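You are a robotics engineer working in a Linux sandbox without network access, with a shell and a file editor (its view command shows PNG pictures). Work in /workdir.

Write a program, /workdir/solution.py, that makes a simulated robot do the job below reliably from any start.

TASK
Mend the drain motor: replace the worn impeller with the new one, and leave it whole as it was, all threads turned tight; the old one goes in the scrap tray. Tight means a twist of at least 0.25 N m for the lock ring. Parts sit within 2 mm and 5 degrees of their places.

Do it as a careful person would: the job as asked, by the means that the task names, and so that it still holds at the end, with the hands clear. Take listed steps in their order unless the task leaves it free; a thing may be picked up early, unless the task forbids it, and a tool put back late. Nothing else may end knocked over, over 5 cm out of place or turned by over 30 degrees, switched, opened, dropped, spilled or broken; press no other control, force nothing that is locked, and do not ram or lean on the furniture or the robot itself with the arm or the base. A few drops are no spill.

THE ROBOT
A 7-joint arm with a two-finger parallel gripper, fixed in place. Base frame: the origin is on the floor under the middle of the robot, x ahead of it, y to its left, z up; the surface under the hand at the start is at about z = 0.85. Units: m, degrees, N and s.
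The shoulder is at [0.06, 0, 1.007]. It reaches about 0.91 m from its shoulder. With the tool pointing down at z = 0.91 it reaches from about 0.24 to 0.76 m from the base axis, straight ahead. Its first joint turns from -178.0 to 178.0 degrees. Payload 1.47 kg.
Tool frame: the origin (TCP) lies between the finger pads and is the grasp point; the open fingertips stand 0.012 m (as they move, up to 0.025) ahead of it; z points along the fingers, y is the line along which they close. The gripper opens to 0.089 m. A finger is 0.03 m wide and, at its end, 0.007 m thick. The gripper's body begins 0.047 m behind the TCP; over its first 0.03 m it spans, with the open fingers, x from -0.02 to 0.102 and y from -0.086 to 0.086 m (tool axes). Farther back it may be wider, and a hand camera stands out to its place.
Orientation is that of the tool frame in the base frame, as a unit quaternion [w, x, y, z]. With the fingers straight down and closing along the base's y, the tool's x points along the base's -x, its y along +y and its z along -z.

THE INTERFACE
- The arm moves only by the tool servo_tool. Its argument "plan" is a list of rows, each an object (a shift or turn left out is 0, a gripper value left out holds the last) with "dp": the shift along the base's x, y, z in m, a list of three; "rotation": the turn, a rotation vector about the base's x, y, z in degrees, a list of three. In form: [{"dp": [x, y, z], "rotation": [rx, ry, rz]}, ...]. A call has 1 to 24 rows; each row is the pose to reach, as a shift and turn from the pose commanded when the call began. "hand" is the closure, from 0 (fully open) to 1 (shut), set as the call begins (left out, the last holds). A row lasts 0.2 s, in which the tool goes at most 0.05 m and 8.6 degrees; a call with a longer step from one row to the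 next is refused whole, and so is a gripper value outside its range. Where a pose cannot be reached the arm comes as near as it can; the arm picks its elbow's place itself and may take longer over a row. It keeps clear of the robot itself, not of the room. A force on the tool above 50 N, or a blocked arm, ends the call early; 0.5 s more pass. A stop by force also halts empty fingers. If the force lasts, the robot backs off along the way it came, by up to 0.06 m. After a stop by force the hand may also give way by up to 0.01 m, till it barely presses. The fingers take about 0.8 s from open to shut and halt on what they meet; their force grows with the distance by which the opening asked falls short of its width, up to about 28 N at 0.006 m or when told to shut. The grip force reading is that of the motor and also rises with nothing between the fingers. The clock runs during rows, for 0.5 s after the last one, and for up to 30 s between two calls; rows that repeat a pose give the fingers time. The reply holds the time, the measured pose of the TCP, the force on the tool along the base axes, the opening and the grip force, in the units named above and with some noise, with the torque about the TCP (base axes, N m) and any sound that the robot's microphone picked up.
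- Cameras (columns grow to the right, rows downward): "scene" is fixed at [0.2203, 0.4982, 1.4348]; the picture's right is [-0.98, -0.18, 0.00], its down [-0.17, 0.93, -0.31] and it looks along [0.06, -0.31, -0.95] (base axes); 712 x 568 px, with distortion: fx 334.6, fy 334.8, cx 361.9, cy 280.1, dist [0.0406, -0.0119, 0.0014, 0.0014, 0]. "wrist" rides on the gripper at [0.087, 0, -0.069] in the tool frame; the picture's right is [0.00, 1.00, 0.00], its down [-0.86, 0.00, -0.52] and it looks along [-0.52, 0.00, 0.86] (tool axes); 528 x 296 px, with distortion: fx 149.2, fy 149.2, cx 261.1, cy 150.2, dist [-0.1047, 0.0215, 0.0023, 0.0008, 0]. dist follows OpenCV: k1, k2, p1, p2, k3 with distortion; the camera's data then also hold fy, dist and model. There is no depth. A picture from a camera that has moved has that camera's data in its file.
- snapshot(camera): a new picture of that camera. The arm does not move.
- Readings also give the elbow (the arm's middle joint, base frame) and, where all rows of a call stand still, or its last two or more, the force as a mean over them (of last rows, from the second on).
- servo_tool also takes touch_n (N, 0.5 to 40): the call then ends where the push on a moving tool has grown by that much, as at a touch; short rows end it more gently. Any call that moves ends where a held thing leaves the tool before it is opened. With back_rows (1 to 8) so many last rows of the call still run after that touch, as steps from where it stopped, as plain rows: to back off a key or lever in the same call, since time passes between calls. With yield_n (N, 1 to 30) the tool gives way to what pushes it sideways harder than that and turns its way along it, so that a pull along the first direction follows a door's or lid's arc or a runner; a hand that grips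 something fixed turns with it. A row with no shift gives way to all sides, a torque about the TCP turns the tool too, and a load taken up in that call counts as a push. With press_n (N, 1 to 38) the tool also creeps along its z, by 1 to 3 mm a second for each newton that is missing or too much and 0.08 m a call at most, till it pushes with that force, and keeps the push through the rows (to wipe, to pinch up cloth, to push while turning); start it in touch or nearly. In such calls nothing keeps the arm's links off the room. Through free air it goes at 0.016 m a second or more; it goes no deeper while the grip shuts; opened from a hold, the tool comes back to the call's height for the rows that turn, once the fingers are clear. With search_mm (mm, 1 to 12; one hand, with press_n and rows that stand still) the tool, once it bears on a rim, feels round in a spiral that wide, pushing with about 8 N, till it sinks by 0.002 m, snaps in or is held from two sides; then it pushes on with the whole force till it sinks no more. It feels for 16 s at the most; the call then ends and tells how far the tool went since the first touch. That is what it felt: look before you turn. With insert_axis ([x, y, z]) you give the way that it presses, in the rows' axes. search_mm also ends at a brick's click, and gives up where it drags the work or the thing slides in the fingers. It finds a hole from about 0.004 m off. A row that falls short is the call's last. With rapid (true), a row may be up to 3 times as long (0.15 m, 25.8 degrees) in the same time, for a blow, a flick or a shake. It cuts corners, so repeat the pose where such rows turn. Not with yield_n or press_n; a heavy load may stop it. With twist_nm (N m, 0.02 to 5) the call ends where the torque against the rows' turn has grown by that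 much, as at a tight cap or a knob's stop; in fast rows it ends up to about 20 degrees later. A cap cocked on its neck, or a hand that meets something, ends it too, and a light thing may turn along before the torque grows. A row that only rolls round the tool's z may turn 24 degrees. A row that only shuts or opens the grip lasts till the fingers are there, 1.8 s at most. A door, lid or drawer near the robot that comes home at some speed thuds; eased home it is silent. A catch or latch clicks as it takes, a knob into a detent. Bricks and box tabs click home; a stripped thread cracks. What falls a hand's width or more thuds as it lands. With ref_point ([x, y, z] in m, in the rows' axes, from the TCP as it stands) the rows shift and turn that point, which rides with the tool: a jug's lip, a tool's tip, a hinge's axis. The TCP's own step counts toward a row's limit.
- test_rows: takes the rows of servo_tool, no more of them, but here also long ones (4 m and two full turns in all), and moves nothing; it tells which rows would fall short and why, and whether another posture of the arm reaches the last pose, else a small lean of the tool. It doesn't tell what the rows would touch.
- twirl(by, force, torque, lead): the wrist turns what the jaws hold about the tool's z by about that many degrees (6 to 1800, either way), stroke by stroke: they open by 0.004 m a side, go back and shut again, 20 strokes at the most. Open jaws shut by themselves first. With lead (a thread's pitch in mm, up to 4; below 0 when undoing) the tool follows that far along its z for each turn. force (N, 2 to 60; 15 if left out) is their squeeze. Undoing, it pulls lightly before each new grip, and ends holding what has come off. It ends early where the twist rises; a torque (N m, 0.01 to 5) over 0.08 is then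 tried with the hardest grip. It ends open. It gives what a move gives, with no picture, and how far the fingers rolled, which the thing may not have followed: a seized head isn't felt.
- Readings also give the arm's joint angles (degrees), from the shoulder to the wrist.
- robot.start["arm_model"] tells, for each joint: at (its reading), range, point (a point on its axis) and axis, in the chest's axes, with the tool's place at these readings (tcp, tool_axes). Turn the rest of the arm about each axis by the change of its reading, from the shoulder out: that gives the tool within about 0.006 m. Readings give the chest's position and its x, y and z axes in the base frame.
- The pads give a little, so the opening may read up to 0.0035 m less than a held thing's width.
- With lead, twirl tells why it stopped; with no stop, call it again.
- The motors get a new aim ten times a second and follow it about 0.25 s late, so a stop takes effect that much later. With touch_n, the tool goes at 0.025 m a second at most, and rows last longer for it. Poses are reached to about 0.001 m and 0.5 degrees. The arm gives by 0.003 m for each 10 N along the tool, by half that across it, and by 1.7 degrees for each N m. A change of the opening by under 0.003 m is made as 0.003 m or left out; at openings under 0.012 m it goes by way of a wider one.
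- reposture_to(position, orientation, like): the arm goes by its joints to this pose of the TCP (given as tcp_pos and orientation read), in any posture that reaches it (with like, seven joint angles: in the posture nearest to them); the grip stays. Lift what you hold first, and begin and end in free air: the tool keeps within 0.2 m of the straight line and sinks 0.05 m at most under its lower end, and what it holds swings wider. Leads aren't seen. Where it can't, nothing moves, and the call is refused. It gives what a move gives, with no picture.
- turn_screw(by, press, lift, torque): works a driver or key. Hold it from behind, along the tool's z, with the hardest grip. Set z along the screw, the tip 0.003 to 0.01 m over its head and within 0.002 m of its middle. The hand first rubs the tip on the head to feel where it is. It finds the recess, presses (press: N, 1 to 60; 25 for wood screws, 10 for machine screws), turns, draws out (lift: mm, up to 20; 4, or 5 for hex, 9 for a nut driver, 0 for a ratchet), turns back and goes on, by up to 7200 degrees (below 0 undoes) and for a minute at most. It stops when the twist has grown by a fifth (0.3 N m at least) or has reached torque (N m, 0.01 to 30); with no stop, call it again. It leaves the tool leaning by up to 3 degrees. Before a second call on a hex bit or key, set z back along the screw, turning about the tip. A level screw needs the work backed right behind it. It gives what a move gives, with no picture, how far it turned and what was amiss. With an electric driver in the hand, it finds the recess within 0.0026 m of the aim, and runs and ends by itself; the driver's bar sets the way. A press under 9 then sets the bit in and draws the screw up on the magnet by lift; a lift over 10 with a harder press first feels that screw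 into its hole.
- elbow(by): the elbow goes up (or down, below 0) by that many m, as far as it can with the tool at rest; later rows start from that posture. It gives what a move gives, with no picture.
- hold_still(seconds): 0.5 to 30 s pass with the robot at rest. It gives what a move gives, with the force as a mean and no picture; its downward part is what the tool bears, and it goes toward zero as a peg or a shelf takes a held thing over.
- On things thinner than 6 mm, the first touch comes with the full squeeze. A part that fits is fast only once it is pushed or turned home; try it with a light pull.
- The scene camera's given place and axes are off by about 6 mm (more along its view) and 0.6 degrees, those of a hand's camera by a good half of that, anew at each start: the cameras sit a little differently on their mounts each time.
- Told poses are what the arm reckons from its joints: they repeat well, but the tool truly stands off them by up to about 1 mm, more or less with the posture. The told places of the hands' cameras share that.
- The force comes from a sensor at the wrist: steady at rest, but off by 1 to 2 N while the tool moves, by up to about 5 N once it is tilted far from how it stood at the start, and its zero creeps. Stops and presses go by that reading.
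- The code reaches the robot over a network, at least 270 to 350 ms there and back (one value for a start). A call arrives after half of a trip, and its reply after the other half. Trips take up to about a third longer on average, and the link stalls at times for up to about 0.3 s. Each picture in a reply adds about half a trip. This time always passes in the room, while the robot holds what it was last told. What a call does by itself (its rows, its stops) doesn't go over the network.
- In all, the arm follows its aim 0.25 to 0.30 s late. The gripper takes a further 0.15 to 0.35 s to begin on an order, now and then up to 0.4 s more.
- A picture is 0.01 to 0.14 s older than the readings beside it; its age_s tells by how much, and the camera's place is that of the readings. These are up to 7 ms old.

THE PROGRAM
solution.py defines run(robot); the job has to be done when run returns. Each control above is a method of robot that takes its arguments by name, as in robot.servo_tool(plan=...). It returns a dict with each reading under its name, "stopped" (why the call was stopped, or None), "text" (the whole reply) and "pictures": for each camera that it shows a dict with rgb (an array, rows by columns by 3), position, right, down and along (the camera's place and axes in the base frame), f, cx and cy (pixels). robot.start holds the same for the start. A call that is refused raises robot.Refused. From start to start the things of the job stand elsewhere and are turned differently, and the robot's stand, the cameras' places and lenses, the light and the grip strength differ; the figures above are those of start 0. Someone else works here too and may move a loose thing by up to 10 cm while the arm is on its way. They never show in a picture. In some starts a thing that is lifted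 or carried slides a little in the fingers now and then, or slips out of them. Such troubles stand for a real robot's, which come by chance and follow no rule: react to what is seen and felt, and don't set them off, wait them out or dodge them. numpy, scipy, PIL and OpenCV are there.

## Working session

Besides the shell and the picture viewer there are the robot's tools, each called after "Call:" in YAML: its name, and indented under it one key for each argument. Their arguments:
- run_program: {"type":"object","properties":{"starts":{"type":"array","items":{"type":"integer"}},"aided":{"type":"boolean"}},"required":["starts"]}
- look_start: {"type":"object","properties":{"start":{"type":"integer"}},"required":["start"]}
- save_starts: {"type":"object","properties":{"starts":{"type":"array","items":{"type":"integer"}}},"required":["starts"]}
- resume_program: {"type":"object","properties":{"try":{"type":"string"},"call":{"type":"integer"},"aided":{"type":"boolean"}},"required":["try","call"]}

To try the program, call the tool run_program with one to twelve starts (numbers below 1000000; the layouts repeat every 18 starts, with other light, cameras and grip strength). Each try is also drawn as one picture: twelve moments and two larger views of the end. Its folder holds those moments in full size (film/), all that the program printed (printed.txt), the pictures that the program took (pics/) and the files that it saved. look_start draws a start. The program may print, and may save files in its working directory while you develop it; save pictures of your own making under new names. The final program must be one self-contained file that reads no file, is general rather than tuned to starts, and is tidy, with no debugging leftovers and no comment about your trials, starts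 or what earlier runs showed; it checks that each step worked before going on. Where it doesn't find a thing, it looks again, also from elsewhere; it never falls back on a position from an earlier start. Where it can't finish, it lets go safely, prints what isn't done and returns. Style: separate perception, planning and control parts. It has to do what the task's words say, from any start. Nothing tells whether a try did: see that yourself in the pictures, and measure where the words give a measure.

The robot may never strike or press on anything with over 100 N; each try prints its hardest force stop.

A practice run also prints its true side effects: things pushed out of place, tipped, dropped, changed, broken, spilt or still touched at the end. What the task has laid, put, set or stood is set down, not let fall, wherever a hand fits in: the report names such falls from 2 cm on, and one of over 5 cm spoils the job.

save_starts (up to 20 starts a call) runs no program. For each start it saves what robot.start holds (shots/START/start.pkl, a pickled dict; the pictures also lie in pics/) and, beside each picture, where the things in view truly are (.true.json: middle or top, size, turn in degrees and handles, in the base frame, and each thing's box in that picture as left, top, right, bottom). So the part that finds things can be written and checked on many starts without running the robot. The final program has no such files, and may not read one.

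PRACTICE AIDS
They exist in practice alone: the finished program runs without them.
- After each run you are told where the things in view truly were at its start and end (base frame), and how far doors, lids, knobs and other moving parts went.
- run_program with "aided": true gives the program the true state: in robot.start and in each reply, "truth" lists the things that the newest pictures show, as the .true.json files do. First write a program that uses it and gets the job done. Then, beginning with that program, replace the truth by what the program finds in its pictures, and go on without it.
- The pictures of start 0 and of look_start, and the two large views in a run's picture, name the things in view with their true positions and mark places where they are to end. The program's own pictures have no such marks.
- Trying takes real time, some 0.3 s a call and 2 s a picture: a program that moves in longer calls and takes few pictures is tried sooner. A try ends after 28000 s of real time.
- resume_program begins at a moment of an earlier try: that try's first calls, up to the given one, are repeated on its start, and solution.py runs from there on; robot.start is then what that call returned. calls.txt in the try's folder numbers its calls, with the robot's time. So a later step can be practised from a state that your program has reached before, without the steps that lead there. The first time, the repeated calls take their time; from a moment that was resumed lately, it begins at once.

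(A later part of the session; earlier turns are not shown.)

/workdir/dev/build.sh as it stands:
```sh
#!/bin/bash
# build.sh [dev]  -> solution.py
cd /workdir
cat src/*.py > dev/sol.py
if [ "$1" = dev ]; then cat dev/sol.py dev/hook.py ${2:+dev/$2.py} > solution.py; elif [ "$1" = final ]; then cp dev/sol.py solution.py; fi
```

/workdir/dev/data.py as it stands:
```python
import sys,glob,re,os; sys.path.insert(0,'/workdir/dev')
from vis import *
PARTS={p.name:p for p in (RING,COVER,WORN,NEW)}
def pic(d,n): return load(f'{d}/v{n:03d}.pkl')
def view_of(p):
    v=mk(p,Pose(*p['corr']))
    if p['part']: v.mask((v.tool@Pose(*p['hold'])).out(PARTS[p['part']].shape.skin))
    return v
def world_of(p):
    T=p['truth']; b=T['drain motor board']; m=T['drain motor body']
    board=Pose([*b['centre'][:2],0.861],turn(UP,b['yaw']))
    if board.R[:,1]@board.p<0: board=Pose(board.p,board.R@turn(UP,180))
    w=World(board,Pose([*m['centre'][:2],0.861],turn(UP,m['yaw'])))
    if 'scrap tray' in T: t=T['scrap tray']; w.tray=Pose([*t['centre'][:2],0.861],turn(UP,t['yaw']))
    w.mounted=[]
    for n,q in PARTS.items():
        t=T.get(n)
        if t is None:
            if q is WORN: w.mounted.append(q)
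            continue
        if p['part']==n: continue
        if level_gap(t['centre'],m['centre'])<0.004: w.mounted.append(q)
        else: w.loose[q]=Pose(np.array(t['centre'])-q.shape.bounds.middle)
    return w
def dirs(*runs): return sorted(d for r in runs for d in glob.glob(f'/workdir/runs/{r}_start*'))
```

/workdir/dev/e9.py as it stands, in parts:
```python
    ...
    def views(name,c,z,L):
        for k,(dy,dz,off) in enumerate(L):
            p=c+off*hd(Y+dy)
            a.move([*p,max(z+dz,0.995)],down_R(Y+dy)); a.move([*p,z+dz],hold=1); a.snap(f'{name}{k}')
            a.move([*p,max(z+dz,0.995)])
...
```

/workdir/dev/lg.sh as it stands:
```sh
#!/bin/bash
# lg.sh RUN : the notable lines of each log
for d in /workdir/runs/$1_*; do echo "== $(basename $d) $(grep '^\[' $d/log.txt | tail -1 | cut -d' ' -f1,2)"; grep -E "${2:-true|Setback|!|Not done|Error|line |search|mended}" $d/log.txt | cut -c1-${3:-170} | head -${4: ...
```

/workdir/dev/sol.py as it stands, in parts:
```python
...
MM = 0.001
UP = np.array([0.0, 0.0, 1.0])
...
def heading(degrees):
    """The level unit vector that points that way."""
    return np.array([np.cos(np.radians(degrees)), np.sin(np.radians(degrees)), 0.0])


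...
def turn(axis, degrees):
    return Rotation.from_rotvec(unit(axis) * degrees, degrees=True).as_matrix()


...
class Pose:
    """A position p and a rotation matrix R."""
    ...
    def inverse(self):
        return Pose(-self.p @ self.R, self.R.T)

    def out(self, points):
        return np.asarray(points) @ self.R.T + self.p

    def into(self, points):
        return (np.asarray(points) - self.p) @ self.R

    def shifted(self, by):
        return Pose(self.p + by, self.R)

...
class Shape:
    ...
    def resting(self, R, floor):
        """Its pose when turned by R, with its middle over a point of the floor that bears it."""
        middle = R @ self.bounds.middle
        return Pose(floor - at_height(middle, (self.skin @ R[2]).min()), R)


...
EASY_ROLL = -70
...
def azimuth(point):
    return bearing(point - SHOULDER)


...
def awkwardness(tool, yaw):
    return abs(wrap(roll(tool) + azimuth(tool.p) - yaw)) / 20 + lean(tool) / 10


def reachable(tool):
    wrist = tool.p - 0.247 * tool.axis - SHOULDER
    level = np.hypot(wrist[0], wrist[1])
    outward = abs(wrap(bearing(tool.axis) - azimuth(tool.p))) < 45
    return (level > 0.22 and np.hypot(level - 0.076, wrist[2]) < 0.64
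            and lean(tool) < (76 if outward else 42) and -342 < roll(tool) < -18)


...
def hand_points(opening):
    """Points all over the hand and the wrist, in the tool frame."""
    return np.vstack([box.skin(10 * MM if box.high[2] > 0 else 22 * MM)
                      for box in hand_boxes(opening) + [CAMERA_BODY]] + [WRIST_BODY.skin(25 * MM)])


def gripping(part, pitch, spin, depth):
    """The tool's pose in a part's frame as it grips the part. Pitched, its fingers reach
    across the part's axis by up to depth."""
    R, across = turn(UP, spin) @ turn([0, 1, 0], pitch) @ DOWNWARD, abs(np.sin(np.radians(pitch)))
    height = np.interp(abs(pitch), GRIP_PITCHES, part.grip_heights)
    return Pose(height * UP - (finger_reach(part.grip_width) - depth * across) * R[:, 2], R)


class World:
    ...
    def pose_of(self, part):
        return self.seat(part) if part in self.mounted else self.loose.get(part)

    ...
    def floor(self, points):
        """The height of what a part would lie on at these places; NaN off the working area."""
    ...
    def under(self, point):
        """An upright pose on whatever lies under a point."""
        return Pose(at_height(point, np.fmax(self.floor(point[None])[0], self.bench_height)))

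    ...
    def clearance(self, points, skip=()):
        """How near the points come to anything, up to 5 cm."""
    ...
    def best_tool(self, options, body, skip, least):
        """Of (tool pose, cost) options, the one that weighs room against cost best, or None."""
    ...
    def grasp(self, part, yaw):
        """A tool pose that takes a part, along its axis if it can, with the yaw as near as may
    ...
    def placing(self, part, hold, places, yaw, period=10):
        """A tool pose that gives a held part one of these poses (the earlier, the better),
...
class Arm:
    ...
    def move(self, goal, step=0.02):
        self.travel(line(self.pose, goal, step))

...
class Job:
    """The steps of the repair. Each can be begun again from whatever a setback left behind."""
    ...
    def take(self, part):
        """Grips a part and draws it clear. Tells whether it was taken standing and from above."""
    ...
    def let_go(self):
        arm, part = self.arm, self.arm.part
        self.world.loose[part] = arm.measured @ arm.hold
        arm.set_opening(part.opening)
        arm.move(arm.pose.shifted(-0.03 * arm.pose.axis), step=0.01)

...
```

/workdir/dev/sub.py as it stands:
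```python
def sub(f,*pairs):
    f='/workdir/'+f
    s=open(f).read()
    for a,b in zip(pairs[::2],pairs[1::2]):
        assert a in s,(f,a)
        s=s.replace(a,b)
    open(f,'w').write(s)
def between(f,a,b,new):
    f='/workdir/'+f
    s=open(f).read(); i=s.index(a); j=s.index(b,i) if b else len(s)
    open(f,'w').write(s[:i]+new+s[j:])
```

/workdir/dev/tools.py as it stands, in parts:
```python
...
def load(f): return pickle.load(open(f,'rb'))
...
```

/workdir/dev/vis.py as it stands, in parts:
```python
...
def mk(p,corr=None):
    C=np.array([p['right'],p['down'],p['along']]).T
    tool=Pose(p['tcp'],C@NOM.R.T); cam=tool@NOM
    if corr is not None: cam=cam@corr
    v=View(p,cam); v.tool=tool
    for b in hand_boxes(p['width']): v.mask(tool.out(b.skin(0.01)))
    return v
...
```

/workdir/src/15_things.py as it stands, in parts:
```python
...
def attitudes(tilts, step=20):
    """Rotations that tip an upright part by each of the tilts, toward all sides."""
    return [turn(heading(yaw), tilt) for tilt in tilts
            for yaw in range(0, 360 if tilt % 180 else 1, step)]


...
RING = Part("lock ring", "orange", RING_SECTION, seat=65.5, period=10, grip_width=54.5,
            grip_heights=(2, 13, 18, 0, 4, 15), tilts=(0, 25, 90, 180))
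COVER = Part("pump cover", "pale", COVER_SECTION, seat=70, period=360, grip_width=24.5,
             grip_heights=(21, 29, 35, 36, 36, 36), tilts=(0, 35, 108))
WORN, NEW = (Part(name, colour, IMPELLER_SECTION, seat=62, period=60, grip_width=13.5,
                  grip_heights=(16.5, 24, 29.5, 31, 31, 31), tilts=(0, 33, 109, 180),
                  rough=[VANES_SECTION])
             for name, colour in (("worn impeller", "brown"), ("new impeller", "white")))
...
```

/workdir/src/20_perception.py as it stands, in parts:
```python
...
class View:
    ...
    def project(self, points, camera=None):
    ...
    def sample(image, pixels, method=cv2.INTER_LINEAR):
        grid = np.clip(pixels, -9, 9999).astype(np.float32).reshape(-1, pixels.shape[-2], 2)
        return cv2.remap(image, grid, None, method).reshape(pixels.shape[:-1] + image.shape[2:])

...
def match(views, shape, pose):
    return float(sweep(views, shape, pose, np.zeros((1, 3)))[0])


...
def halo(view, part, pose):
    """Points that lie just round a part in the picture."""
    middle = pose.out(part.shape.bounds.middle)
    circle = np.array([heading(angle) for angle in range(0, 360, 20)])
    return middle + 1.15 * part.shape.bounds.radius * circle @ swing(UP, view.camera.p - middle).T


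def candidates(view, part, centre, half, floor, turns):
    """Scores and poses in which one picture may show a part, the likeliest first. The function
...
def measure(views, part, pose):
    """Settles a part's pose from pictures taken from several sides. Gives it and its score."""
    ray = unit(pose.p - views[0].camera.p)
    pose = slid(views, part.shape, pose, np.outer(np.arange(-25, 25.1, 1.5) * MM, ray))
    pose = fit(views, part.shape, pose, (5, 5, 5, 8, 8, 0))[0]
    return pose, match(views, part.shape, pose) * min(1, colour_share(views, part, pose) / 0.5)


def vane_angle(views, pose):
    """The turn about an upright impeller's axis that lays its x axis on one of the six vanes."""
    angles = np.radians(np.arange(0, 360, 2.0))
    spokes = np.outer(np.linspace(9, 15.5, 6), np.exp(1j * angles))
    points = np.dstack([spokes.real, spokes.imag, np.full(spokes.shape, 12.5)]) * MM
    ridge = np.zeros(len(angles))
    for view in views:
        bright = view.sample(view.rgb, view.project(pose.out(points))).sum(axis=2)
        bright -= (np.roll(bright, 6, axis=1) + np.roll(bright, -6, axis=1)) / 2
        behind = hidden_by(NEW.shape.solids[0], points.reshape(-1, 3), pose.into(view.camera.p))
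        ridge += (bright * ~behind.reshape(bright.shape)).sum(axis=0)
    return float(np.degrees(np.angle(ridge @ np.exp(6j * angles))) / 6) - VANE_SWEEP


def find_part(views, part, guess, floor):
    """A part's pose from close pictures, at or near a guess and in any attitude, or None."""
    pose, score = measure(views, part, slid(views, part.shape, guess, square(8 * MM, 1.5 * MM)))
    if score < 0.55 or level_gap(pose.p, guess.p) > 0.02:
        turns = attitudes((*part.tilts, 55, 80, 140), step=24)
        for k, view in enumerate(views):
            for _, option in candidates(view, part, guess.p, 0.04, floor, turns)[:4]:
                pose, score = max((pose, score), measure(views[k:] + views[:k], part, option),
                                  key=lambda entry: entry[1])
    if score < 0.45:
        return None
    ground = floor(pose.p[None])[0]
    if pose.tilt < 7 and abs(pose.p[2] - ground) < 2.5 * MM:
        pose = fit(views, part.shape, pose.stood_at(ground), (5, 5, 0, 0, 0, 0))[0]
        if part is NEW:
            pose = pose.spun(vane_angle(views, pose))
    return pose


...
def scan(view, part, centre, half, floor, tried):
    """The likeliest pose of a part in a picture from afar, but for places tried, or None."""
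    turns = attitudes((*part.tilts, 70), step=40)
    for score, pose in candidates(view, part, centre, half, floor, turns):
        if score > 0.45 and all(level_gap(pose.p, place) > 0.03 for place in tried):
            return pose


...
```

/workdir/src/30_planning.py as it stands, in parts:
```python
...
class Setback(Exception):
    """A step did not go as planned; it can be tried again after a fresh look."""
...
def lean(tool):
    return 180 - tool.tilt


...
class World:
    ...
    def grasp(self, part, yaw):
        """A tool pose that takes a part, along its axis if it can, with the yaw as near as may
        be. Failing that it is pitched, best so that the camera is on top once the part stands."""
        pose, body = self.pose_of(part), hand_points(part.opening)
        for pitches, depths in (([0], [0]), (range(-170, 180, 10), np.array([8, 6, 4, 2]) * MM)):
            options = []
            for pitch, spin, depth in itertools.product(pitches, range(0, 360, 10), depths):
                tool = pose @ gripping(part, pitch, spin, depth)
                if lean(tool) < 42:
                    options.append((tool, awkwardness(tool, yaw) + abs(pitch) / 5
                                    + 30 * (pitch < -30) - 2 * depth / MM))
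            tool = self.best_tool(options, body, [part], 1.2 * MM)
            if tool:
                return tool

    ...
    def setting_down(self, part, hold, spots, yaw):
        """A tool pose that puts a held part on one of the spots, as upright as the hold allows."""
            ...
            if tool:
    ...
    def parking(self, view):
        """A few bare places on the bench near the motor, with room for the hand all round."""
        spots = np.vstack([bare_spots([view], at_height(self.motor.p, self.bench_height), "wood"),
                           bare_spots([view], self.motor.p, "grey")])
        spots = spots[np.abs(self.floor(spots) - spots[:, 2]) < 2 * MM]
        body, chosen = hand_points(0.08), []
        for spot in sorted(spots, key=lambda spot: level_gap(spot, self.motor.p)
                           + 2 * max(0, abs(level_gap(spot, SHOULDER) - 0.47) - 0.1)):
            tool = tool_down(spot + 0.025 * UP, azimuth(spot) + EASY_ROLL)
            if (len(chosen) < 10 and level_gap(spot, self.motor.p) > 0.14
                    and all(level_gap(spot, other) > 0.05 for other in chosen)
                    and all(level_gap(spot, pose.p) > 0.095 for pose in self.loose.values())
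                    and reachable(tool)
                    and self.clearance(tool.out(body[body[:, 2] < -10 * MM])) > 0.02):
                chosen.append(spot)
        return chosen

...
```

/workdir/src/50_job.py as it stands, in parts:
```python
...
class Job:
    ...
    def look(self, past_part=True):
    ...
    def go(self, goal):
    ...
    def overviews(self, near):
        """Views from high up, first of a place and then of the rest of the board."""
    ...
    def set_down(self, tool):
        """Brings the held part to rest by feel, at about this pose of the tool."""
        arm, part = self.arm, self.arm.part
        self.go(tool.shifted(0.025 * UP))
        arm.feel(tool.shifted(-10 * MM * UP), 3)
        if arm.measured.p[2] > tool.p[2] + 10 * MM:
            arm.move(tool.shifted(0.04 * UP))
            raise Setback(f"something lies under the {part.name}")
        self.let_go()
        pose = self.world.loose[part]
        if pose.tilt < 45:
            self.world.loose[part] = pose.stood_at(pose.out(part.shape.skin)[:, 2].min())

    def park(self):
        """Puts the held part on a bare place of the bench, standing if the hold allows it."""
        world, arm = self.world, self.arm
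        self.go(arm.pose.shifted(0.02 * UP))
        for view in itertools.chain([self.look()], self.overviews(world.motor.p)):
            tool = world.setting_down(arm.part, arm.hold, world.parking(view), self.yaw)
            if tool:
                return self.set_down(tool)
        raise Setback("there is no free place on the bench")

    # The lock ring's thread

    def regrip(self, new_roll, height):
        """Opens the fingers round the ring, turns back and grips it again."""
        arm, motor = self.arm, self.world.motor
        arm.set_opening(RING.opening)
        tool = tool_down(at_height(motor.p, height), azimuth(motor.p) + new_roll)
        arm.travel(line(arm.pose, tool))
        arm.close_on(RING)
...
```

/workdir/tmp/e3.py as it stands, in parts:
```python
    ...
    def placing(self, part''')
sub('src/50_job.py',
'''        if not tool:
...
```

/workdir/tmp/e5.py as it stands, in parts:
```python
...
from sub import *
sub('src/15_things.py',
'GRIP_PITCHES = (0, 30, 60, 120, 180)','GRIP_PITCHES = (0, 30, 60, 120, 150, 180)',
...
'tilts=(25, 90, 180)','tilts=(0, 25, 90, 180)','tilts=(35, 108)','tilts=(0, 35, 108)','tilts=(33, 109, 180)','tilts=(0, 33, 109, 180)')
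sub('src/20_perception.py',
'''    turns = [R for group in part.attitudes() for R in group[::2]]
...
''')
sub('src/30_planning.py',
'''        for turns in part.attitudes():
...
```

```bash
cd /workdir && cat > tmp/f2.py <<'E'
import sys; sys.path.insert(0,'/workdir/dev')
from data import *
import pickle
cv2.setNumThreads(1)
C=pickle.load(open('tmp/cases.pkl','rb')); rng=np.random.default_rng(0)
seen=set(); S=[]
for d,n,name,real in C:
    t=pic(d,n)['truth'].get(name)
    key=(d,name,tuple(t['centre'])) if real else (d,n)
    if key in seen: continue
    seen.add(key)
    if not real and (name=='worn impeller' and n!=35 or rng.random()<0.4) or real and (t['tilt']>3 or name=='worn impeller' or rng.random()<0.2): S.append((d,n,name,real))
k=int(sys.argv[1])
def contrast(views,part,pose):
    r=[]
    for v in views:
        ins=np.median(v.sample(v.tones,v.project(pose.out(part.body))),axis=0)
        px=v.project(halo(v,part,pose)); c=v.sample(v.clear,px)
        r.append(((np.linalg.norm((v.sample(v.tones,px)-ins)*[1,1,.6],axis=1)>0.15)*c).sum()/max(c.sum(),1))
    return np.mean(r)
for d,n,name,real in S[k::2]:
    p=pic(d,n); a=pic(d,n-1); views=[view_of(a),view_of(p)]; w=world_of(p); part=PARTS[name]
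    t=p['truth'].get(name)
    guess=w.under(np.array(t['centre'])+0.012*heading(rng.uniform(0,360)) if real else (np.array(a['tcp'])+p['tcp'])/2)
    t0=time.time(); r=find_part(views,part,guess,w.floor)
    s=f'{"T" if real else "F"} {d[-10:]} {n} {name[:4]} {time.time()-t0:.0f}s '
    if r:
        skin=r.out(part.shape.skin); gap=skin[:,2]-np.fmax(w.floor(skin),0.85)
        s+=f'score {measure(views,part,r)[1]:.2f} views {np.array([match([v],part.shape,r) for v in views])} con {contrast(views,part,r):.2f} gap {np.percentile(gap,[0,10])/MM} tilt {r.tilt:.0f}'
        if real: s+=f'/{t["tilt"]} err {np.linalg.norm(r.out(part.shape.bounds.middle)-t["centre"])/MM:.1f}'
    print(s,flush=True)
E
export OMP_NUM_THREADS=1 OPENBLAS_NUM_THREADS=1; timeout 560 python tmp/f2.py 0 > tmp/o0 & cd /workdir; timeout 560 python tmp/f2.py 1 > tmp/o1; wait; cat tmp/o0 tmp/o1 | sort -k1,1 -k4,4 | cut -c1-130
```

```text
F 022_start1 29 pump 6s 
F 022_start1 34 pump 9s 
F 022_start1 45 pump 9s 
F 022_start1 49 pump 7s 
F 022_start1 58 pump 7s 
F 022_start1 62 pump 9s 
F 022_start1 64 pump 8s 
F 022_start1 65 pump 8s 
F 022_start5 114 worn 6s 
F 022_start5 117 worn 6s 
F 022_start5 120 worn 5s 
F 022_start5 123 worn 5s 
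F 022_start5 126 worn 6s 
F 022_start5 28 worn 6s 
F 022_start5 41 worn 5s 
F 022_start5 44 worn 6s 
F 022_start5 47 worn 4s 
F 022_start5 50 worn 7s 
F 022_start5 57 worn 5s score 0.54 views [0.56 0.58] con 0.56 gap [-2.36 10.38] tilt 110
F 022_start5 60 worn 6s score 0.45 views [0.27 0.64] con 0.85 gap [-18.46  -9.71] tilt 108
F 022_start5 63 worn 6s 
F 022_start5 66 worn 7s 
F 022_start5 72 worn 5s score 0.47 views [0.3  0.58] con 0.64 gap [-31.51 -21.93] tilt 102
F 022_start5 75 worn 7s score 0.54 views [0.56 0.39] con 0.58 gap [-17.14  -8.46] tilt 112
F 022_start5 78 worn 6s score 0.45 views [0.55 0.31] con 0.72 gap [-31.96 -22.38] tilt 102
F 022_start5 81 worn 6s score 0.53 views [0.35 0.55] con 0.82 gap [-19.49 -10.92] tilt 111
F 022_start5 84 worn 6s 
F 022_start5 87 worn 5s 
T 020_start6 18 lock 6s score 0.91 views [0.89 0.93] con 1.00 gap [0.31 3.67] tilt 15/14 err 0.3
T 020_start6 25 lock 0s score 0.83 views [0.83 0.83] con 1.00 gap [0.75 2.19] tilt 14/14 err 0.6
T 022_start9 18 lock 0s score 0.62 views [0.68 0.54] con 1.00 gap [0. 0.] tilt 0/180 err 0.6
T 022_start9 48 lock 0s score 0.63 views [0.63 0.63] con 1.00 gap [-11.66  -8.67] tilt 14/180 err 6.1
T 022_start9 53 lock 7s score 0.80 views [0.83 0.77] con 1.00 gap [-0.89 -0.22] tilt 178/180 err 1.0
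T 022_start9 57 lock 7s score 0.79 views [0.8  0.78] con 1.00 gap [-0.66 -0.01] tilt 178/180 err 0.7
T 022_start9 62 lock 8s score 0.80 views [0.8 0.8] con 1.00 gap [-0.16  0.43] tilt 179/180 err 0.9
T 022_start9 66 lock 7s score 0.80 views [0.79 0.81] con 1.00 gap [-0.84 -0.22] tilt 179/180 err 1.0
T 022_start9 71 lock 8s score 0.80 views [0.8  0.81] con 1.00 gap [-0.68 -0.15] tilt 179/180 err 0.5
T 022_start9 75 lock 0s score 0.57 views [0.6  0.54] con 1.00 gap [-16.32 -15.09] tilt 5/180 err 14.7
T 022_start9 80 lock 0s score 0.63 views [0.57 0.64] con 1.00 gap [-9.12 -8.28] tilt 3/180 err 8.0
T 022_start9 84 lock 0s score 0.63 views [0.62 0.62] con 1.00 gap [0. 0.] tilt 0/180 err 1.1
T 022_start9 89 lock 7s score 0.80 views [0.74 0.85] con 1.00 gap [-0.76 -0.08] tilt 178/180 err 0.3
T 022_start9 95 lock 7s score 0.82 views [0.84 0.81] con 1.00 gap [-1.04 -0.52] tilt 179/180 err 0.3
T 19_start12 49 lock 0s score 0.89 views [0.88 0.9 ] con 1.00 gap [-0.  0.] tilt 0/0 err 1.1
T 19_start20 52 lock 0s score 0.91 views [0.9  0.91] con 1.00 gap [-0.  0.] tilt 0/0 err 0.5
T 020_start1 47 new  5s score 0.66 views [0.7  0.63] con 0.97 gap [-0.5   5.81] tilt 33/33 err 1.4
T 020_start1 53 new  0s score 0.66 views [0.74 0.58] con 1.00 gap [0.   0.15] tilt 0/0 err 0.7
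T 020_start3 56 new  3s score 0.69 views [0.84 0.53] con 1.00 gap [-0.05  3.98] tilt 116/115 err 0.8
T 022_start2 11 new  3s score 0.80 views [0.86 0.75] con 1.00 gap [0.13 3.13] tilt 30/30 err 0.6
T 022_start3 36 new  4s score 0.74 views [0.79 0.7 ] con 0.91 gap [0.  0.3] tilt 0/0 err 0.5
T 022_start7 11 new  0s score 0.84 views [0.88 0.8 ] con 1.00 gap [0.   0.15] tilt 0/0 err 0.6
T 19_start13 13 new  0s score 0.78 views [0.83 0.74] con 1.00 gap [0.   0.15] tilt 0/0 err 1.1
T 19_start20 11 new  3s score 0.80 views [0.86 0.75] con 1.00 gap [-0.37  3.45] tilt 30/30 err 1.2
T 19_start23 11 new  0s score 0.76 views [0.82 0.7 ] con 1.00 gap [0.   0.15] tilt 0/0 err 0.7
T 020_start1 24 pump 5s score 0.83 views [0.82 0.84] con 1.00 gap [-0.  0.] tilt 0/0 err 0.7
T 020_start4 56 pump 5s score 0.73 views [0.72 0.75] con 0.94 gap [-0.03  5.82] tilt 108/107 err 0.6
T 020_start6 35 pump 8s score 0.65 views [0.54 0.75] con 0.67 gap [0.03 6.19] tilt 109/109 err 0.9
T 020_start6 55 pump 0s score 0.87 views [0.88 0.85] con 0.29 gap [-0.  0.] tilt 0/0 err 0.8
T 020_start7 22 pump 6s score 0.65 views [0.63 0.67] con 0.86 gap [-0.35  5.45] tilt 108/107 err 0.5
T 022_start2 63 pump 8s score 0.79 views [0.77 0.83] con 0.75 gap [-1.49  3.29] tilt 37/38 err 0.6
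T 022_start5 28 pump 5s score 0.66 views [0.63 0.68] con 1.00 gap [-1.68  3.37] tilt 107/107 err 1.0
T 022_start9 38 pump 0s score 0.81 views [0.85 0.78] con 0.92 gap [0. 0.] tilt 0/0 err 0.6
T 19_start21 39 pump 0s score 0.81 views [0.84 0.79] con 0.94 gap [0. 0.] tilt 0/0 err 0.7
T 020_start1 31 worn 3s score 0.64 views [0.64 0.63] con 1.00 gap [0.   0.15] tilt 0/0 err 1.1
T 020_start1 41 worn 4s score 0.64 views [0.65 0.62] con 1.00 gap [0.   0.15] tilt 0/0 err 1.4
T 020_start3 29 worn 3s score 0.53 views [0.55 0.51] con 1.00 gap [0.   0.15] tilt 0/0 err 0.5
T 020_start3 38 worn 3s score 0.59 views [0.59 0.61] con 1.00 gap [0.   0.15] tilt 0/0 err 0.8
T 020_start3 47 worn 4s score 0.64 views [0.72 0.56] con 1.00 gap [0.   0.15] tilt 0/0 err 0.9
T 020_start4 28 worn 0s score 0.63 views [0.63 0.61] con 1.00 gap [0.   0.15] tilt 0/0 err 0.6
T 020_start4 38 worn 0s score 0.67 views [0.65 0.66] con 1.00 gap [0.   0.15] tilt 0/0 err 0.6
T 020_start4 83 worn 3s score 0.69 views [0.6  0.76] con 1.00 gap [0.   0.15] tilt 0/0 err 0.5
T 020_start6 43 worn 3s score 0.64 views [0.67 0.61] con 1.00 gap [0.   0.15] tilt 0/0 err 0.9
T 020_start6 76 worn 0s score 0.67 views [0.64 0.69] con 1.00 gap [-0.    0.15] tilt 0/0 err 0.9
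T 020_start7 30 worn 3s score 0.67 views [0.7  0.63] con 1.00 gap [0.   0.15] tilt 0/0 err 0.8
T 020_start8 31 worn 3s score 0.67 views [0.73 0.62] con 1.00 gap [0.   0.15] tilt 0/0 err 0.8
T 022_start1 61 worn 3s score 0.57 views [0.64 0.5 ] con 1.00 gap [-0.24  4.25] tilt 33/35 err 0.7
T 022_start1 69 worn 0s score 0.66 views [0.7  0.62] con 1.00 gap [0.   0.15] tilt 0/0 err 1.1
T 022_start2 26 worn 3s score 0.61 views [0.62 0.6 ] con 1.00 gap [0.   0.15] tilt 0/0 err 0.6
T 022_start2 45 worn 0s score 0.69 views [0.76 0.63] con 1.00 gap [0.   0.15] tilt 0/0 err 0.7
T 022_start3 30 worn 3s score 0.64 views [0.66 0.62] con 1.00 gap [0.   0.15] tilt 0/0 err 1.0
T 022_start5 90 worn 3s score 0.53 views [0.45 0.6 ] con 1.00 gap [-0.5   5.91] tilt 81/80 err 1.0
T 022_start9 30 worn 3s score 0.66 views [0.71 0.6 ] con 1.00 gap [0.   0.15] tilt 0/0 err 1.0
T 19_start12 32 worn 0s score 0.67 views [0.62 0.73] con 1.00 gap [0.   0.15] tilt 0/0 err 1.2
T 19_start13 32 worn 4s score 0.69 views [0.72 0.65] con 1.00 gap [0.   0.15] tilt 0/0 err 1.1
T 19_start13 55 worn 0s score 0.67 views [0.61 0.73] con 1.00 gap [0.   0.15] tilt 0/0 err 1.1
T 19_start14 30 worn 0s score 0.68 views [0.75 0.55] con 1.00 gap [0.   0.15] tilt 0/0 err 0.9
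T 19_start14 53 worn 0s score 0.68 views [0.57 0.75] con 1.00 gap [-0.    0.15] tilt 0/0 err 1.2
T 19_start20 30 worn 0s score 0.68 views [0.68 0.65] con 1.00 gap [0.   0.15] tilt 0/0 err 0.6
T 19_start20 59 worn 4s score 0.67 views [0.65 0.66] con 1.00 gap [0.   0.15] tilt 0/0 err 0.9
T 19_start21 30 worn 0s score 0.66 views [0.72 0.59] con 1.00 gap [0.   0.15] tilt 0/0 err 1.4
T 19_start21 53 worn 0s score 0.66 views [0.6  0.72] con 1.00 gap [0.   0.15] tilt 0/0 err 1.7
T 19_start23 30 worn 0s score 0.64 views [0.69 0.58] con 1.00 gap [0.   0.15] tilt 0/0 err 1.0
```

```bash
cd /workdir && cat > tmp/e6.py <<'E'
import sys; sys.path.insert(0,'/workdir/dev')
from sub import *
sub('src/20_perception.py',
'''def vane_angle(''','''def stands_out(view, part, pose):
    """Whether a view has a part's edges at this pose, and other tones round it than on it."""
    own = np.median(view.sample(view.tones, view.project(pose.out(part.body))), axis=0)
    around = view.project(halo(view, part, pose))
    differs = np.linalg.norm((view.sample(view.tones, around) - own) * [1, 1, 0.6], axis=1) > 0.15
    clear = view.sample(view.clear, around)
    return match([view], part.shape, pose) > 0.4 and differs @ clear > 0.65 * clear.sum()


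def vane_angle(''',
'''    if score < 0.55 or level_gap''','''    if score < 0.76 or level_gap''',
'''    if score < 0.45:
        return None
''','''    if score < (0.45 if all(stands_out(view, part, pose) for view in views) else 0.62):
        return None
''')
sub('src/30_planning.py',
'''if (len(chosen) < 10 and''','''if (len(chosen) < 16 and''')
between('src/50_job.py','    def park(self):',"    # The lock ring's thread",
'''    def park(self):
        """Puts the held part on a bare place of the bench, as upright as its hold allows."""
        world, arm = self.world, self.arm
        self.go(arm.pose.shifted(0.02 * UP))
        best, least = None, np.inf
        for view in itertools.chain([self.look()], self.overviews(world.motor.p)):
            tool = world.setting_down(arm.part, arm.hold, world.parking(view), self.yaw)
            if tool and (tool @ arm.hold).tilt < least:
                best, least = tool, (tool @ arm.hold).tilt
            if least < max(lean(arm.hold) - 30, 40):
                break
        if not best:
            raise Setback("there is no free place on the bench")
        self.set_down(best)

''')
E
python tmp/e6.py && dev/build.sh && export OMP_NUM_THREADS=1 OPENBLAS_NUM_THREADS=1; timeout 560 python tmp/f2.py 0 > tmp/o0 & cd /workdir; timeout 560 python tmp/f2.py 1 > tmp/o1; wait; cat tmp/o0 tmp/o1 | awk '($1=="F" && NF>5) || ($1=="T" && (NF<7 || $NF>1.6)) || /\/180/' | cut -c1-130; cat tmp/o0 tmp/o1 | wc -l
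```

```text
T 022_start9 48 lock 7s score 0.90 views [0.9 0.9] con 1.00 gap [-0.92 -0.29] tilt 179/180 err 1.1
T 022_start9 57 lock 8s score 0.79 views [0.8  0.78] con 1.00 gap [-0.66 -0.01] tilt 178/180 err 0.7
T 022_start9 66 lock 8s score 0.80 views [0.79 0.81] con 1.00 gap [-0.84 -0.22] tilt 179/180 err 1.0
T 022_start9 75 lock 8s score 0.82 views [0.85 0.79] con 1.00 gap [-0.85 -0.18] tilt 178/180 err 0.9
T 022_start9 84 lock 8s score 0.91 views [0.91 0.91] con 1.00 gap [-0.81 -0.31] tilt 179/180 err 0.9
T 022_start9 95 lock 8s score 0.82 views [0.84 0.81] con 1.00 gap [-1.04 -0.52] tilt 179/180 err 0.3
T 19_start21 53 worn 4s score 0.66 views [0.6  0.72] con 1.00 gap [0.   0.15] tilt 0/0 err 1.7
T 022_start9 18 lock 6s score 0.62 views [0.68 0.54] con 1.00 gap [0. 0.] tilt 0/180 err 0.6
T 022_start9 53 lock 7s score 0.80 views [0.83 0.77] con 1.00 gap [-0.89 -0.22] tilt 178/180 err 1.0
T 022_start9 62 lock 8s score 0.80 views [0.8 0.8] con 1.00 gap [-0.16  0.43] tilt 179/180 err 0.9
T 022_start9 71 lock 8s score 0.80 views [0.8  0.81] con 1.00 gap [-0.68 -0.15] tilt 179/180 err 0.5
T 022_start9 80 lock 8s score 0.91 views [0.91 0.92] con 1.00 gap [-0.78 -0.18] tilt 179/180 err 0.5
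T 022_start9 89 lock 8s score 0.80 views [0.74 0.85] con 1.00 gap [-0.76 -0.08] tilt 178/180 err 0.3
91
```

```bash
cd /workdir && cat > tmp/r2.py <<'E'
import sys; sys.path.insert(0,'/workdir/dev')
from data import *
# dry run of righting: grasp, set down, again
rng=np.random.default_rng(0)
for d in dirs('019')[::2]+dirs('022')[-1:]:
    p=pic(d,9); w=world_of(pic(d,12)); w.loose={}; yaw=azimuth(w.motor.p)+EASY_ROLL
    corr=Pose(*pic(d,12)['corr']); views=[mk(pic(d,n),corr) for n in (1,8,9)]
    for part,tilt,mounted in ((RING,180,[NEW,COVER]),(RING,90,[NEW,COVER]),(COVER,108,[NEW]),(NEW,109,[])):
        w.mounted=mounted; w.loose={}
        spots=sum((w.parking(v) for v in views),[]); seq=[]
        pose=part.shape.resting(turn(heading(rng.uniform(0,360)),tilt),spots[rng.integers(len(spots))])
        for k in range(4):
            w.loose={part:pose}; tool=w.grasp(part,yaw)
            if not tool: seq.append('nograsp'); break
            hold=tool.inverse()@pose; w.loose={}
            t0=time.time(); put=w.setting_down(part,hold,spots[:16],yaw)
            if not put: seq.append('noplace'); break
            pose=put@hold; seq.append(f'pitch {lean(hold):.0f} lean {lean(tool):.0f}->{lean(put):.0f} tilt {pose.tilt:.0f} ({time.time()-t0:.0f}s)')
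            if pose.tilt<40: break
        print(d[-7:],part.name,tilt,seq)
E
python tmp/r2.py
```

```text
start12 lock ring 180 ['pitch 150 lean 30->61 tilt 90 (1s)', 'pitch 60 lean 30->60 tilt 0 (0s)']
start12 lock ring 90 ['pitch 60 lean 30->60 tilt 0 (0s)']
start12 pump cover 108 ['pitch 100 lean 9->67 tilt 35 (1s)']
start12 new impeller 109 ['pitch 110 lean 2->1 tilt 109 (1s)', 'pitch 110 lean 1->1 tilt 109 (1s)', 'pitch 110 lean 1->1 tilt 109 (1s)', 'pitch 110 lean 1->1 tilt 109 (1s)']
start14 lock ring 180 ['pitch 150 lean 30->61 tilt 90 (1s)', 'pitch 90 lean 10->65 tilt 25 (1s)']
start14 lock ring 90 ['pitch 60 lean 30->60 tilt 0 (0s)']
start14 pump cover 108 ['pitch 100 lean 9->8 tilt 108 (1s)', 'pitch 100 lean 8->67 tilt 35 (1s)']
start14 new impeller 109 ['pitch 110 lean 1->1 tilt 109 (1s)', 'pitch 110 lean 1->1 tilt 109 (1s)', 'pitch 110 lean 1->1 tilt 109 (1s)', 'pitch 110 lean 1->1 tilt 109 (1s)']
start21 lock ring 180 ['pitch 150 lean 30->61 tilt 90 (1s)', 'pitch 60 lean 30->60 tilt 0 (0s)']
start21 lock ring 90 ['pitch 50 lean 42->50 tilt 0 (0s)']
start21 pump cover 108 ['pitch 90 lean 18->60 tilt 35 (1s)']
start21 new impeller 109 ['pitch 110 lean 5->1 tilt 109 (1s)', 'pitch 110 lean 1->1 tilt 109 (1s)', 'pitch 110 lean 1->1 tilt 109 (1s)', 'pitch 110 lean 1->1 tilt 109 (1s)']
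_start9 lock ring 180 ['pitch 150 lean 30->61 tilt 90 (1s)', 'pitch 90 lean 10->65 tilt 25 (1s)']
_start9 lock ring 90 ['pitch 60 lean 35->60 tilt 0 (0s)']
_start9 pump cover 108 ['pitch 110 lean 5->75 tilt 35 (0s)']
_start9 new impeller 109 ['pitch 110 lean 3->1 tilt 109 (1s)', 'pitch 110 lean 1->1 tilt 109 (1s)', 'pitch 110 lean 1->1 tilt 109 (1s)', 'pitch 110 lean 1->1 tilt 109 (1s)']
```

```bash
cd /workdir && cat > tmp/e7.py <<'E'
import sys; sys.path.insert(0,'/workdir/dev')
from sub import *
sub('src/15_things.py','tilts=(0, 33, 109, 180)','tilts=(0, 42, 109, 180)')
sub('src/20_perception.py',
'attitudes((*part.tilts, 70), step=40)','attitudes((0, 30, 75, 108, 180), step=40)',
'''        turns = attitudes((*part.tilts, 55, 80, 140), step=24)
        for k, view in enumerate(views):
            for _, option in candidates(view, part, guess.p, 0.04, floor, turns)[:4]:
                pose, score = max((pose, score), measure(views[k:] + views[:k], part, option),
                                  key=lambda entry: entry[1])
''','''        turns, found = attitudes((0, 30, 55, 84, 108, 140, 180), step=24), [(pose, score)]
        for k, view in enumerate(views):
            found += [measure(views[k:] + views[:k], part, option)
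                      for _, option in candidates(view, part, guess.p, 0.04, floor, turns)[:4]]
        pose, _ = max(found, key=lambda entry: entry[1])
        upended = pose @ Pose(2 * part.shape.bounds.middle, turn([1, 0, 0], 180))
        pose, score = max(found + [measure(views, part, upended)], key=lambda entry: entry[1])
''')
sub('src/30_planning.py','abs(pitch) / 5','0.4 * abs(pitch)')
sub('src/50_job.py','lean(arm.hold) - 30, 40)','lean(arm.hold) - 30, 50)','if pose.tilt < 45:','if pose.tilt < 50:')
sub('tmp/r2.py','pose.tilt<40','pose.tilt<50')
E
python tmp/e7.py && dev/build.sh && python tmp/r2.py && export OMP_NUM_THREADS=1 OPENBLAS_NUM_THREADS=1; timeout 480 python tmp/f2.py 0 > tmp/o0 & cd /workdir; timeout 480 python tmp/f2.py 1 > tmp/o1; wait; cat tmp/o0 tmp/o1 | awk '($1=="F" && NF>5) || ($1=="T" && (NF<7 || $NF>1.6)) || /tilt [0-9]?[0-9]\/180/' | cut -c1-130; cat tmp/o0 tmp/o1 | wc -l
```

```text
start12 lock ring 180 ['pitch 150 lean 30->61 tilt 90 (1s)', 'pitch 60 lean 30->60 tilt 0 (0s)']
start12 lock ring 90 ['pitch 60 lean 30->60 tilt 0 (0s)']
start12 pump cover 108 ['pitch 100 lean 9->67 tilt 35 (1s)']
start12 new impeller 109 ['pitch 110 lean 2->70 tilt 42 (0s)']
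start14 lock ring 180 ['pitch 150 lean 30->61 tilt 90 (1s)', 'pitch 80 lean 22->55 tilt 25 (1s)']
start14 lock ring 90 ['pitch 60 lean 30->60 tilt 0 (0s)']
start14 pump cover 108 ['pitch 100 lean 9->8 tilt 108 (1s)', 'pitch 100 lean 8->67 tilt 35 (1s)']
start14 new impeller 109 ['pitch 110 lean 1->70 tilt 42 (0s)']
start21 lock ring 180 ['pitch 150 lean 30->61 tilt 90 (1s)', 'pitch 60 lean 30->60 tilt 0 (0s)']
start21 lock ring 90 ['pitch 50 lean 42->50 tilt 0 (0s)']
start21 pump cover 108 ['pitch 90 lean 18->60 tilt 35 (1s)']
start21 new impeller 109 ['pitch 110 lean 5->70 tilt 42 (1s)']
_start9 lock ring 180 ['pitch 150 lean 30->61 tilt 90 (1s)', 'pitch 80 lean 22->55 tilt 25 (1s)']
_start9 lock ring 90 ['pitch 60 lean 35->60 tilt 0 (0s)']
_start9 pump cover 108 ['pitch 110 lean 5->75 tilt 35 (0s)']
_start9 new impeller 109 ['pitch 110 lean 3->70 tilt 42 (1s)']
T 19_start21 53 worn 4s score 0.66 views [0.6  0.72] con 1.00 gap [0.   0.15] tilt 0/0 err 1.7
91
```

```bash
cd /workdir && cat > dev/tips.py <<'E'

# practice only: lays each part down on its side before it is fitted
_tipped = set()
_seat_part = Job.seat_part
def _tipping_seat_part(self, part):
    w, arm = self.world, self.arm
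    if part not in _tipped:
        _tipped.add(part)
        def grasp(part, yaw):
            pose = w.pose_of(part)
            opts = [(pose @ gripping(part, -40, s, 0.004), 0) for s in range(0, 360, 10)]
            opts = [(t, awkwardness(t, yaw)) for t, _ in opts]
            return w.best_tool(opts, hand_points(part.opening), [part], 0.0008)
        w.grasp = grasp
        try: self.take(part)
        finally: del w.grasp
        self.go(arm.pose.shifted(0.03 * UP))
        for view in self.overviews(w.motor.p):
            places = [part.shape.resting(R, s) for s in w.parking(view) for R in attitudes([113 if part is RING else 108])]
            tool = w.placing(part, arm.hold, places, self.yaw) if places else None
            if tool:
                self.set_down(tool); print('   ! tipped', part.name); break
        raise Setback('tipped')
    return _seat_part(self, part)
Job.seat_part = _tipping_seat_part
E
dev/build.sh dev tips
```

```text
(no output)
```

Call:
run_program:
  starts: [9,1,5]
  aided: true

```text
start 9: the program ran to its end; ended at 1063 s after 424 calls; force stops 0; side effects: none; picture: runs/023_start9/film.png
truly, at the start (base frame, m): drain motor body middle [0.324, 0.372, 0.901], turned -59.0 degrees; new impeller middle [0.289, 0.496, 0.876], turned -131.0 degrees; pump cover middle [0.324, 0.372, 0.952], turned -59.0 degrees; lock ring middle [0.324, 0.372, 0.935], turned -59.0 degrees; scrap top [0.479, 0.236, 0.865], turned -45.0 degrees; scrap tray middle [0.479, 0.236, 0.872], turned -45.0 degrees; button press lever middle [0.597, 0.454, 1.142], turned to -0.0 degrees (shut 0.0, open 45.0); button blank middle [0.629, 0.021, 0.859], turned -45.0 degrees; belt buckle middle [0.668, 0.046, 0.857],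 turned -45.0 degrees; button blank middle [0.658, -0.007, 0.859], turned -45.0 degrees
truly, at the end (base frame, m): drain motor body middle [0.324, 0.372, 0.901], turned -60.0 degrees; pump cover middle [0.324, 0.372, 0.952], turned 112.0 degrees; lock ring middle [0.324, 0.372, 0.935], turned 57.0 degrees; worn impeller middle [0.482, 0.236, 0.88], turned -60.0 degrees; scrap top [0.479, 0.236, 0.865], turned -45.0 degrees; drain motor board middle [0.315, 0.4, 0.855], turned -45.0 degrees; scrap tray middle [0.479, 0.236, 0.872], turned -45.0 degrees; leaflet middle [0.33, 0.613, 0.997], turned -45.0 degrees; button press lever middle [0.597, 0.454, 1.142], turned to -0.0 degrees (shut 0.0, open 45.0); press ram middle [0.58, 0.481, 0.998], slid to -0.0 (shut 0.0, open 0.052); sealer arm middle [0.374, 0.692, 1.021], turned to -28.0 degrees (shut -28.0, open 0.0)
truly, parts that move: button press lever turns from 0 (shut) to 45 (open) degrees: -0 at the start, -0 to -0 on the way, -0 at the end; press ram slides from 0 (shut) to 52 (open) mm: -0 at the start, -0 to -0 on the way, -0 at the end; sealer arm turns from -28 (shut) to 0 (open) degrees: -28 at the start, -28 to -28 on the way, -28 at the end; ultrasonic timer turns from 0 (shut) to 270 (open) degrees: 0 at the start, 0 to 0 on the way, 0 at the end; till key 1 slides from 0 (shut) to 3 (open) mm: -0 at the start, -0 to -0 on the way, -0 at the end; print key slides from 0 (shut) to 3 (open) mm: -0 at the start, -0 to -0 on the way, -0 at the end; printer switch turns from 0 (shut) to 50 (open) degrees: -0 at the start, -0 to -0 on the way, -0 at the end
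The drain motor is mended.

start 1: the program ran to its end; ended at 1064 s after 420 calls; force stops 0; side effects: none; picture: runs/023_start1/film.png
truly, at the start (base frame, m): drain motor body middle [0.423, 0.233, 0.901], turned -44.0 degrees; new impeller middle [0.357, 0.333, 0.876], turned 161.0 degrees; pump cover middle [0.423, 0.233, 0.952], turned -44.0 degrees; lock ring middle [0.423, 0.233, 0.935], turned -44.0 degrees; scrap top [0.573, 0.124, 0.865], turned -45.0 degrees; scrap tray middle [0.573, 0.124, 0.872], turned -45.0 degrees; button blank middle [0.735, -0.085, 0.859], turned -45.0 degrees
truly, at the end (base frame, m): drain motor body middle [0.423, 0.234, 0.901], turned -44.0 degrees; pump cover middle [0.423, 0.235, 0.952], turned -15.0 degrees; lock ring middle [0.423, 0.234, 0.935], turned 10.0 degrees; worn impeller middle [0.575, 0.124, 0.88], turned -49.0 degrees; scrap top [0.573, 0.124, 0.865], turned -45.0 degrees; drain motor board middle [0.408, 0.287, 0.855], turned -45.0 degrees; scrap tray middle [0.573, 0.124, 0.872], turned -45.0 degrees; leaflet middle [0.436, 0.507, 0.997], turned -45.0 degrees; button press lever middle [0.703, 0.348, 1.142], turned to -0.0 degrees (shut 0.0, open 45.0); press ram middle [0.686, 0.375, 0.998], slid to -0.0 (shut 0.0, open 0.052)
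truly, parts that move: button press lever turns from 0 (shut) to 45 (open) degrees: -0 at the start, -0 to -0 on the way, -0 at the end; press ram slides from 0 (shut) to 52 (open) mm: -0 at the start, -0 to -0 on the way, -0 at the end; ultrasonic timer turns from 0 (shut) to 270 (open) degrees: 0 at the start, 0 to 0 on the way, 0 at the end; print key slides from 0 (shut) to 3 (open) mm: -0 at the start, -0 to -0 on the way, -0 at the end; printer switch turns from 0 (shut) to 50 (open) degrees: -0 at the start, -0 to -0 on the way, -0 at the end
The drain motor is mended.

start 5: the program ran to its end; ended at 1146 s after 467 calls; force stops 0; side effects: none; picture: runs/023_start5/film.png
truly, at the start (base frame, m): drain motor body middle [0.381, 0.421, 0.901], turned -35.0 degrees; new impeller middle [0.433, 0.296, 0.876], turned -89.0 degrees; pump cover middle [0.381, 0.421, 0.952], turned -35.0 degrees; lock ring middle [0.381, 0.421, 0.935], turned -35.0 degrees; scrap top [0.505, 0.193, 0.865], turned -100.0 degrees; scrap tray middle [0.505, 0.193, 0.872], turned -100.0 degrees; button blank middle [0.7, 0.021, 0.859], turned -45.0 degrees
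truly, at the end (base frame, m): drain motor body middle [0.381, 0.422, 0.901], turned -35.0 degrees; pump cover middle [0.381, 0.422, 0.952], turned -23.0 degrees; lock ring middle [0.381, 0.422, 0.935], turned 12.0 degrees; worn impeller middle [0.508, 0.194, 0.88], turned -42.0 degrees; scrap top [0.505, 0.193, 0.865], turned -100.0 degrees; drain motor board middle [0.385, 0.4, 0.855], turned -45.0 degrees; scrap tray middle [0.505, 0.193, 0.872], turned -100.0 degrees; leaflet middle [0.4, 0.613, 0.997], turned -45.0 degrees; button press lever middle [0.668, 0.454, 1.142], turned to -0.0 degrees (shut 0.0, open 45.0); press ram middle [0.65, 0.481, 0.998], slid to -0.0 (shut 0.0, open 0.052); sealer arm middle [0.445, 0.692, 1.021], turned to -28.0 degrees (shut -28.0, open 0.0)
truly, parts that move: button press lever turns from 0 (shut) to 45 (open) degrees: -0 at the start, -0 to -0 on the way, -0 at the end; press ram slides from 0 (shut) to 52 (open) mm: -0 at the start, -0 to -0 on the way, -0 at the end; sealer arm turns from -28 (shut) to 0 (open) degrees: -28 at the start, -28 to -28 on the way, -28 at the end; ultrasonic timer turns from 0 (shut) to 270 (open) degrees: 0 at the start, 0 to 0 on the way, 0 at the end; print key slides from 0 (shut) to 3 (open) mm: -0 at the start, -0 to -0 on the way, -0 at the end; printer switch turns from 0 (shut) to 50 (open) degrees: -0 at the start, -0 to -0 on the way, -0 at the end; laundry scale tare button slides from 0 (shut) to 2 (open) mm: -0 at the start, -0 to -0 on the way, -0 at the end
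The drain motor is mended.
```

```bash
cd /workdir && dev/lg.sh 023 'Setback|!|Not done|Error|line |search|mended|push_out|tilt [0-9]+/[1-9]' 150 32
```

```text
== 023_start1 [1049s v85]
Setback: tipped.
   ! tipped pump cover
Setback: tipped.
[555s v53] locate ['pump cover'] pump cove [ 0.   0.5 -0.7] tilt 109/107 j[26, 16, -30, 107, 9, 60, -72]
   ! tipped lock ring
Setback: tipped.
[734s v68] locate ['lock ring'] lock ring [-0.3  0.5 -0.7] tilt 178/180 j[41, -5, 11, 126, 1, 59, -66]
[795s v73] locate ['lock ring'] lock ring [-0.6  0.2 -0.6] tilt 91/90 j[77, -6, -24, 127, -3, 58, -153]
Setback: the lock ring does not stand yet.
The drain motor is mended.
== 023_start5 [1131s v99]
Setback: tipped.
   ! heard: thud
   ! stop servo_tool stopped in row 13: the held thing left the tool; the commanded pose is now the measured one
Setback: the new impeller slipped out of the fingers.
Setback: the new impeller has slid in the fingers.
   ! tipped pump cover
Setback: tipped.
[591s v60] locate ['pump cover'] pump cove [-0.   0.6 -1. ] tilt 110/109 j[54, -8, 20, 133, 3, 55, -68]
Setback: the pump cover has slid in the fingers.
   ! tipped lock ring
Setback: tipped.
[834s v84] locate ['lock ring'] lock ring [-1.1  0.5  0.7] tilt 179/180 j[72, 22, 0, 91, 0, 66, -65]
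[881s v88] locate ['lock ring'] lock ring [ 0.   1.1 -1.1] tilt 90/90 j[87, -14, -18, 137, -5, 56, -151]
Setback: the lock ring does not stand yet.
   ! stop servo_tool stopped in row 4: it sank and bears again, or is held from two sides; the commanded pose is now the measured one
   search [-0.2 -0.6 -5.2] stopped in row 4: it sank and bears again, or is held from two sides; the commanded pose is now the measured one
The drain motor is mended.
== 023_start9 [1047s v85]
Setback: tipped.
   ! tipped pump cover
Setback: tipped.
[562s v54] locate ['pump cover'] pump cove [ 0.3 -1.3  0.1] tilt 107/107 j[41, 13, -30, 110, 8, 59, -70]
   ! tipped lock ring
Setback: tipped.
[754s v70] locate ['lock ring'] lock ring [-0.1 -0.3  0.2] tilt 178/180 j[64, 6, 8, 114, -1, 60, -65]
[803s v74] locate ['lock ring'] lock ring [ 0.2 -0.1 -0.4] tilt 90/90 j[93, -18, -13, 141, -5, 57, -151]
Setback: the lock ring does not stand yet.
The drain motor is mended.
```

```bash
cd /workdir && grep -B3 -A12 'thud' runs/023_start5/log.txt | cut -c1-160 | head -24; cat > dev/tips2.py <<'E'

# practice only: lays the new impeller down, then drops it lying beside the motor
_stage = [0]
_seat_part = Job.seat_part
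_rng = np.random.default_rng(int(_time.time() * 1000) % 2**31)
def _tipping_seat_part(self, part):
    w, arm = self.world, self.arm
    if part is NEW and _stage[0] == 0:
        _stage[0] = 1
        def grasp(part, yaw):
            pose = w.pose_of(part)
            opts = [(pose @ gripping(part, -40, s, 0.004), 0) for s in range(0, 360, 10)]
            opts = [(t, awkwardness(t, yaw)) for t, _ in opts]
            return w.best_tool(opts, hand_points(part.opening), [part], 0.0008)
        w.grasp = grasp
        try: self.take(part)
        finally: del w.grasp
        self.go(arm.pose.shifted(0.03 * UP))
        for view in self.overviews(w.motor.p):
            places = [part.shape.resting(R, s) for s in w.parking(view) for R in attitudes([85])]
            tool = w.placing(part, arm.hold, places, self.yaw) if places else None
            if tool:
                self.set_down(tool); print('   ! tipped', part.name); break
        raise Setback('tipped')
    if part is NEW and _stage[0] == 1:
        _stage[0] = 2
        self.take(part)
        for _ in range(400):
            spot = w.under(w.motor.out([_rng.uniform(-.09, .09), _rng.uniform(-.065, .06), 0])).p
            pose = part.shape.resting(turn(UP, _rng.uniform(0, 360)) @ (arm.pose @ arm.hold).R, spot)
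            if w.clearance(pose.out(part.shape.skin) + 0.001 * UP) < 0 or spot[2] > w.motor.p[2] + 0.012: continue
            w.loose[part] = pose; g = w.grasp(part, self.yaw); del w.loose[part]
            if g: continue
            for lift in (0.008, 0.016, 0.024):
                tool = pose.shifted(lift * UP) @ arm.hold.inverse()
                if reachable(tool) and w.clearance(tool.out(hand_points(part.opening))) > 0.003:
                    self.go(tool.shifted(0.03 * UP)); arm.move(tool); self.let_go()
                    print('   ! wedged', w.motor.into(spot) / MM)
                    raise Setback('wedged')
        raise Setback('not wedged')
    if part is COVER: raise KeyboardInterrupt
    return _seat_part(self, part)
Job.seat_part = _tipping_seat_part
_run = run
def run(robot):
    try: _run(robot)
    except KeyboardInterrupt: print('impeller fitted')
E
dev/build.sh dev tips2
```

```text
   true hold new impeller [ 0.38  0.8  -0.17] 39 v 36
Setback: tipped.
   true hold new impeller [ 0.55  0.25 -0.46] 39 v 37
   ! heard: thud
   ! stop servo_tool stopped in row 13: the held thing left the tool; the commanded pose is now the measured one
[385s v37] recover ['']  j[62, 0, 32, 123, -35, 78, -51]
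Setback: the new impeller slipped out of the fingers.
   find_part new impeller score 0.72
[410s v40] locate ['new impeller'] new impel [-0.5  0.7  1.1] tilt 0/0 j[55, -8, 19, 134, 3, 54, -67]
[410s v40] recover ['']  j[55, -8, 19, 134, 3, 54, -67]
   find_part new impeller score 0.71
[420s v42] locate ['new impeller'] new impel [-0.2  0.4  1.1] tilt 0/0 j[54, -2, 18, 127, 1, 55, -156]
[438s v43] take ['new impeller']  j[52, -1, 21, 129, 0, 51, -91]
Setback: the new impeller has slid in the fingers.
[456s v45] let_go []  j[42, -19, 1, 144, 0, 55, -117]
[464s v46] recover ['']  j[52, 10, 1, 87, 0, 82, -140]
```

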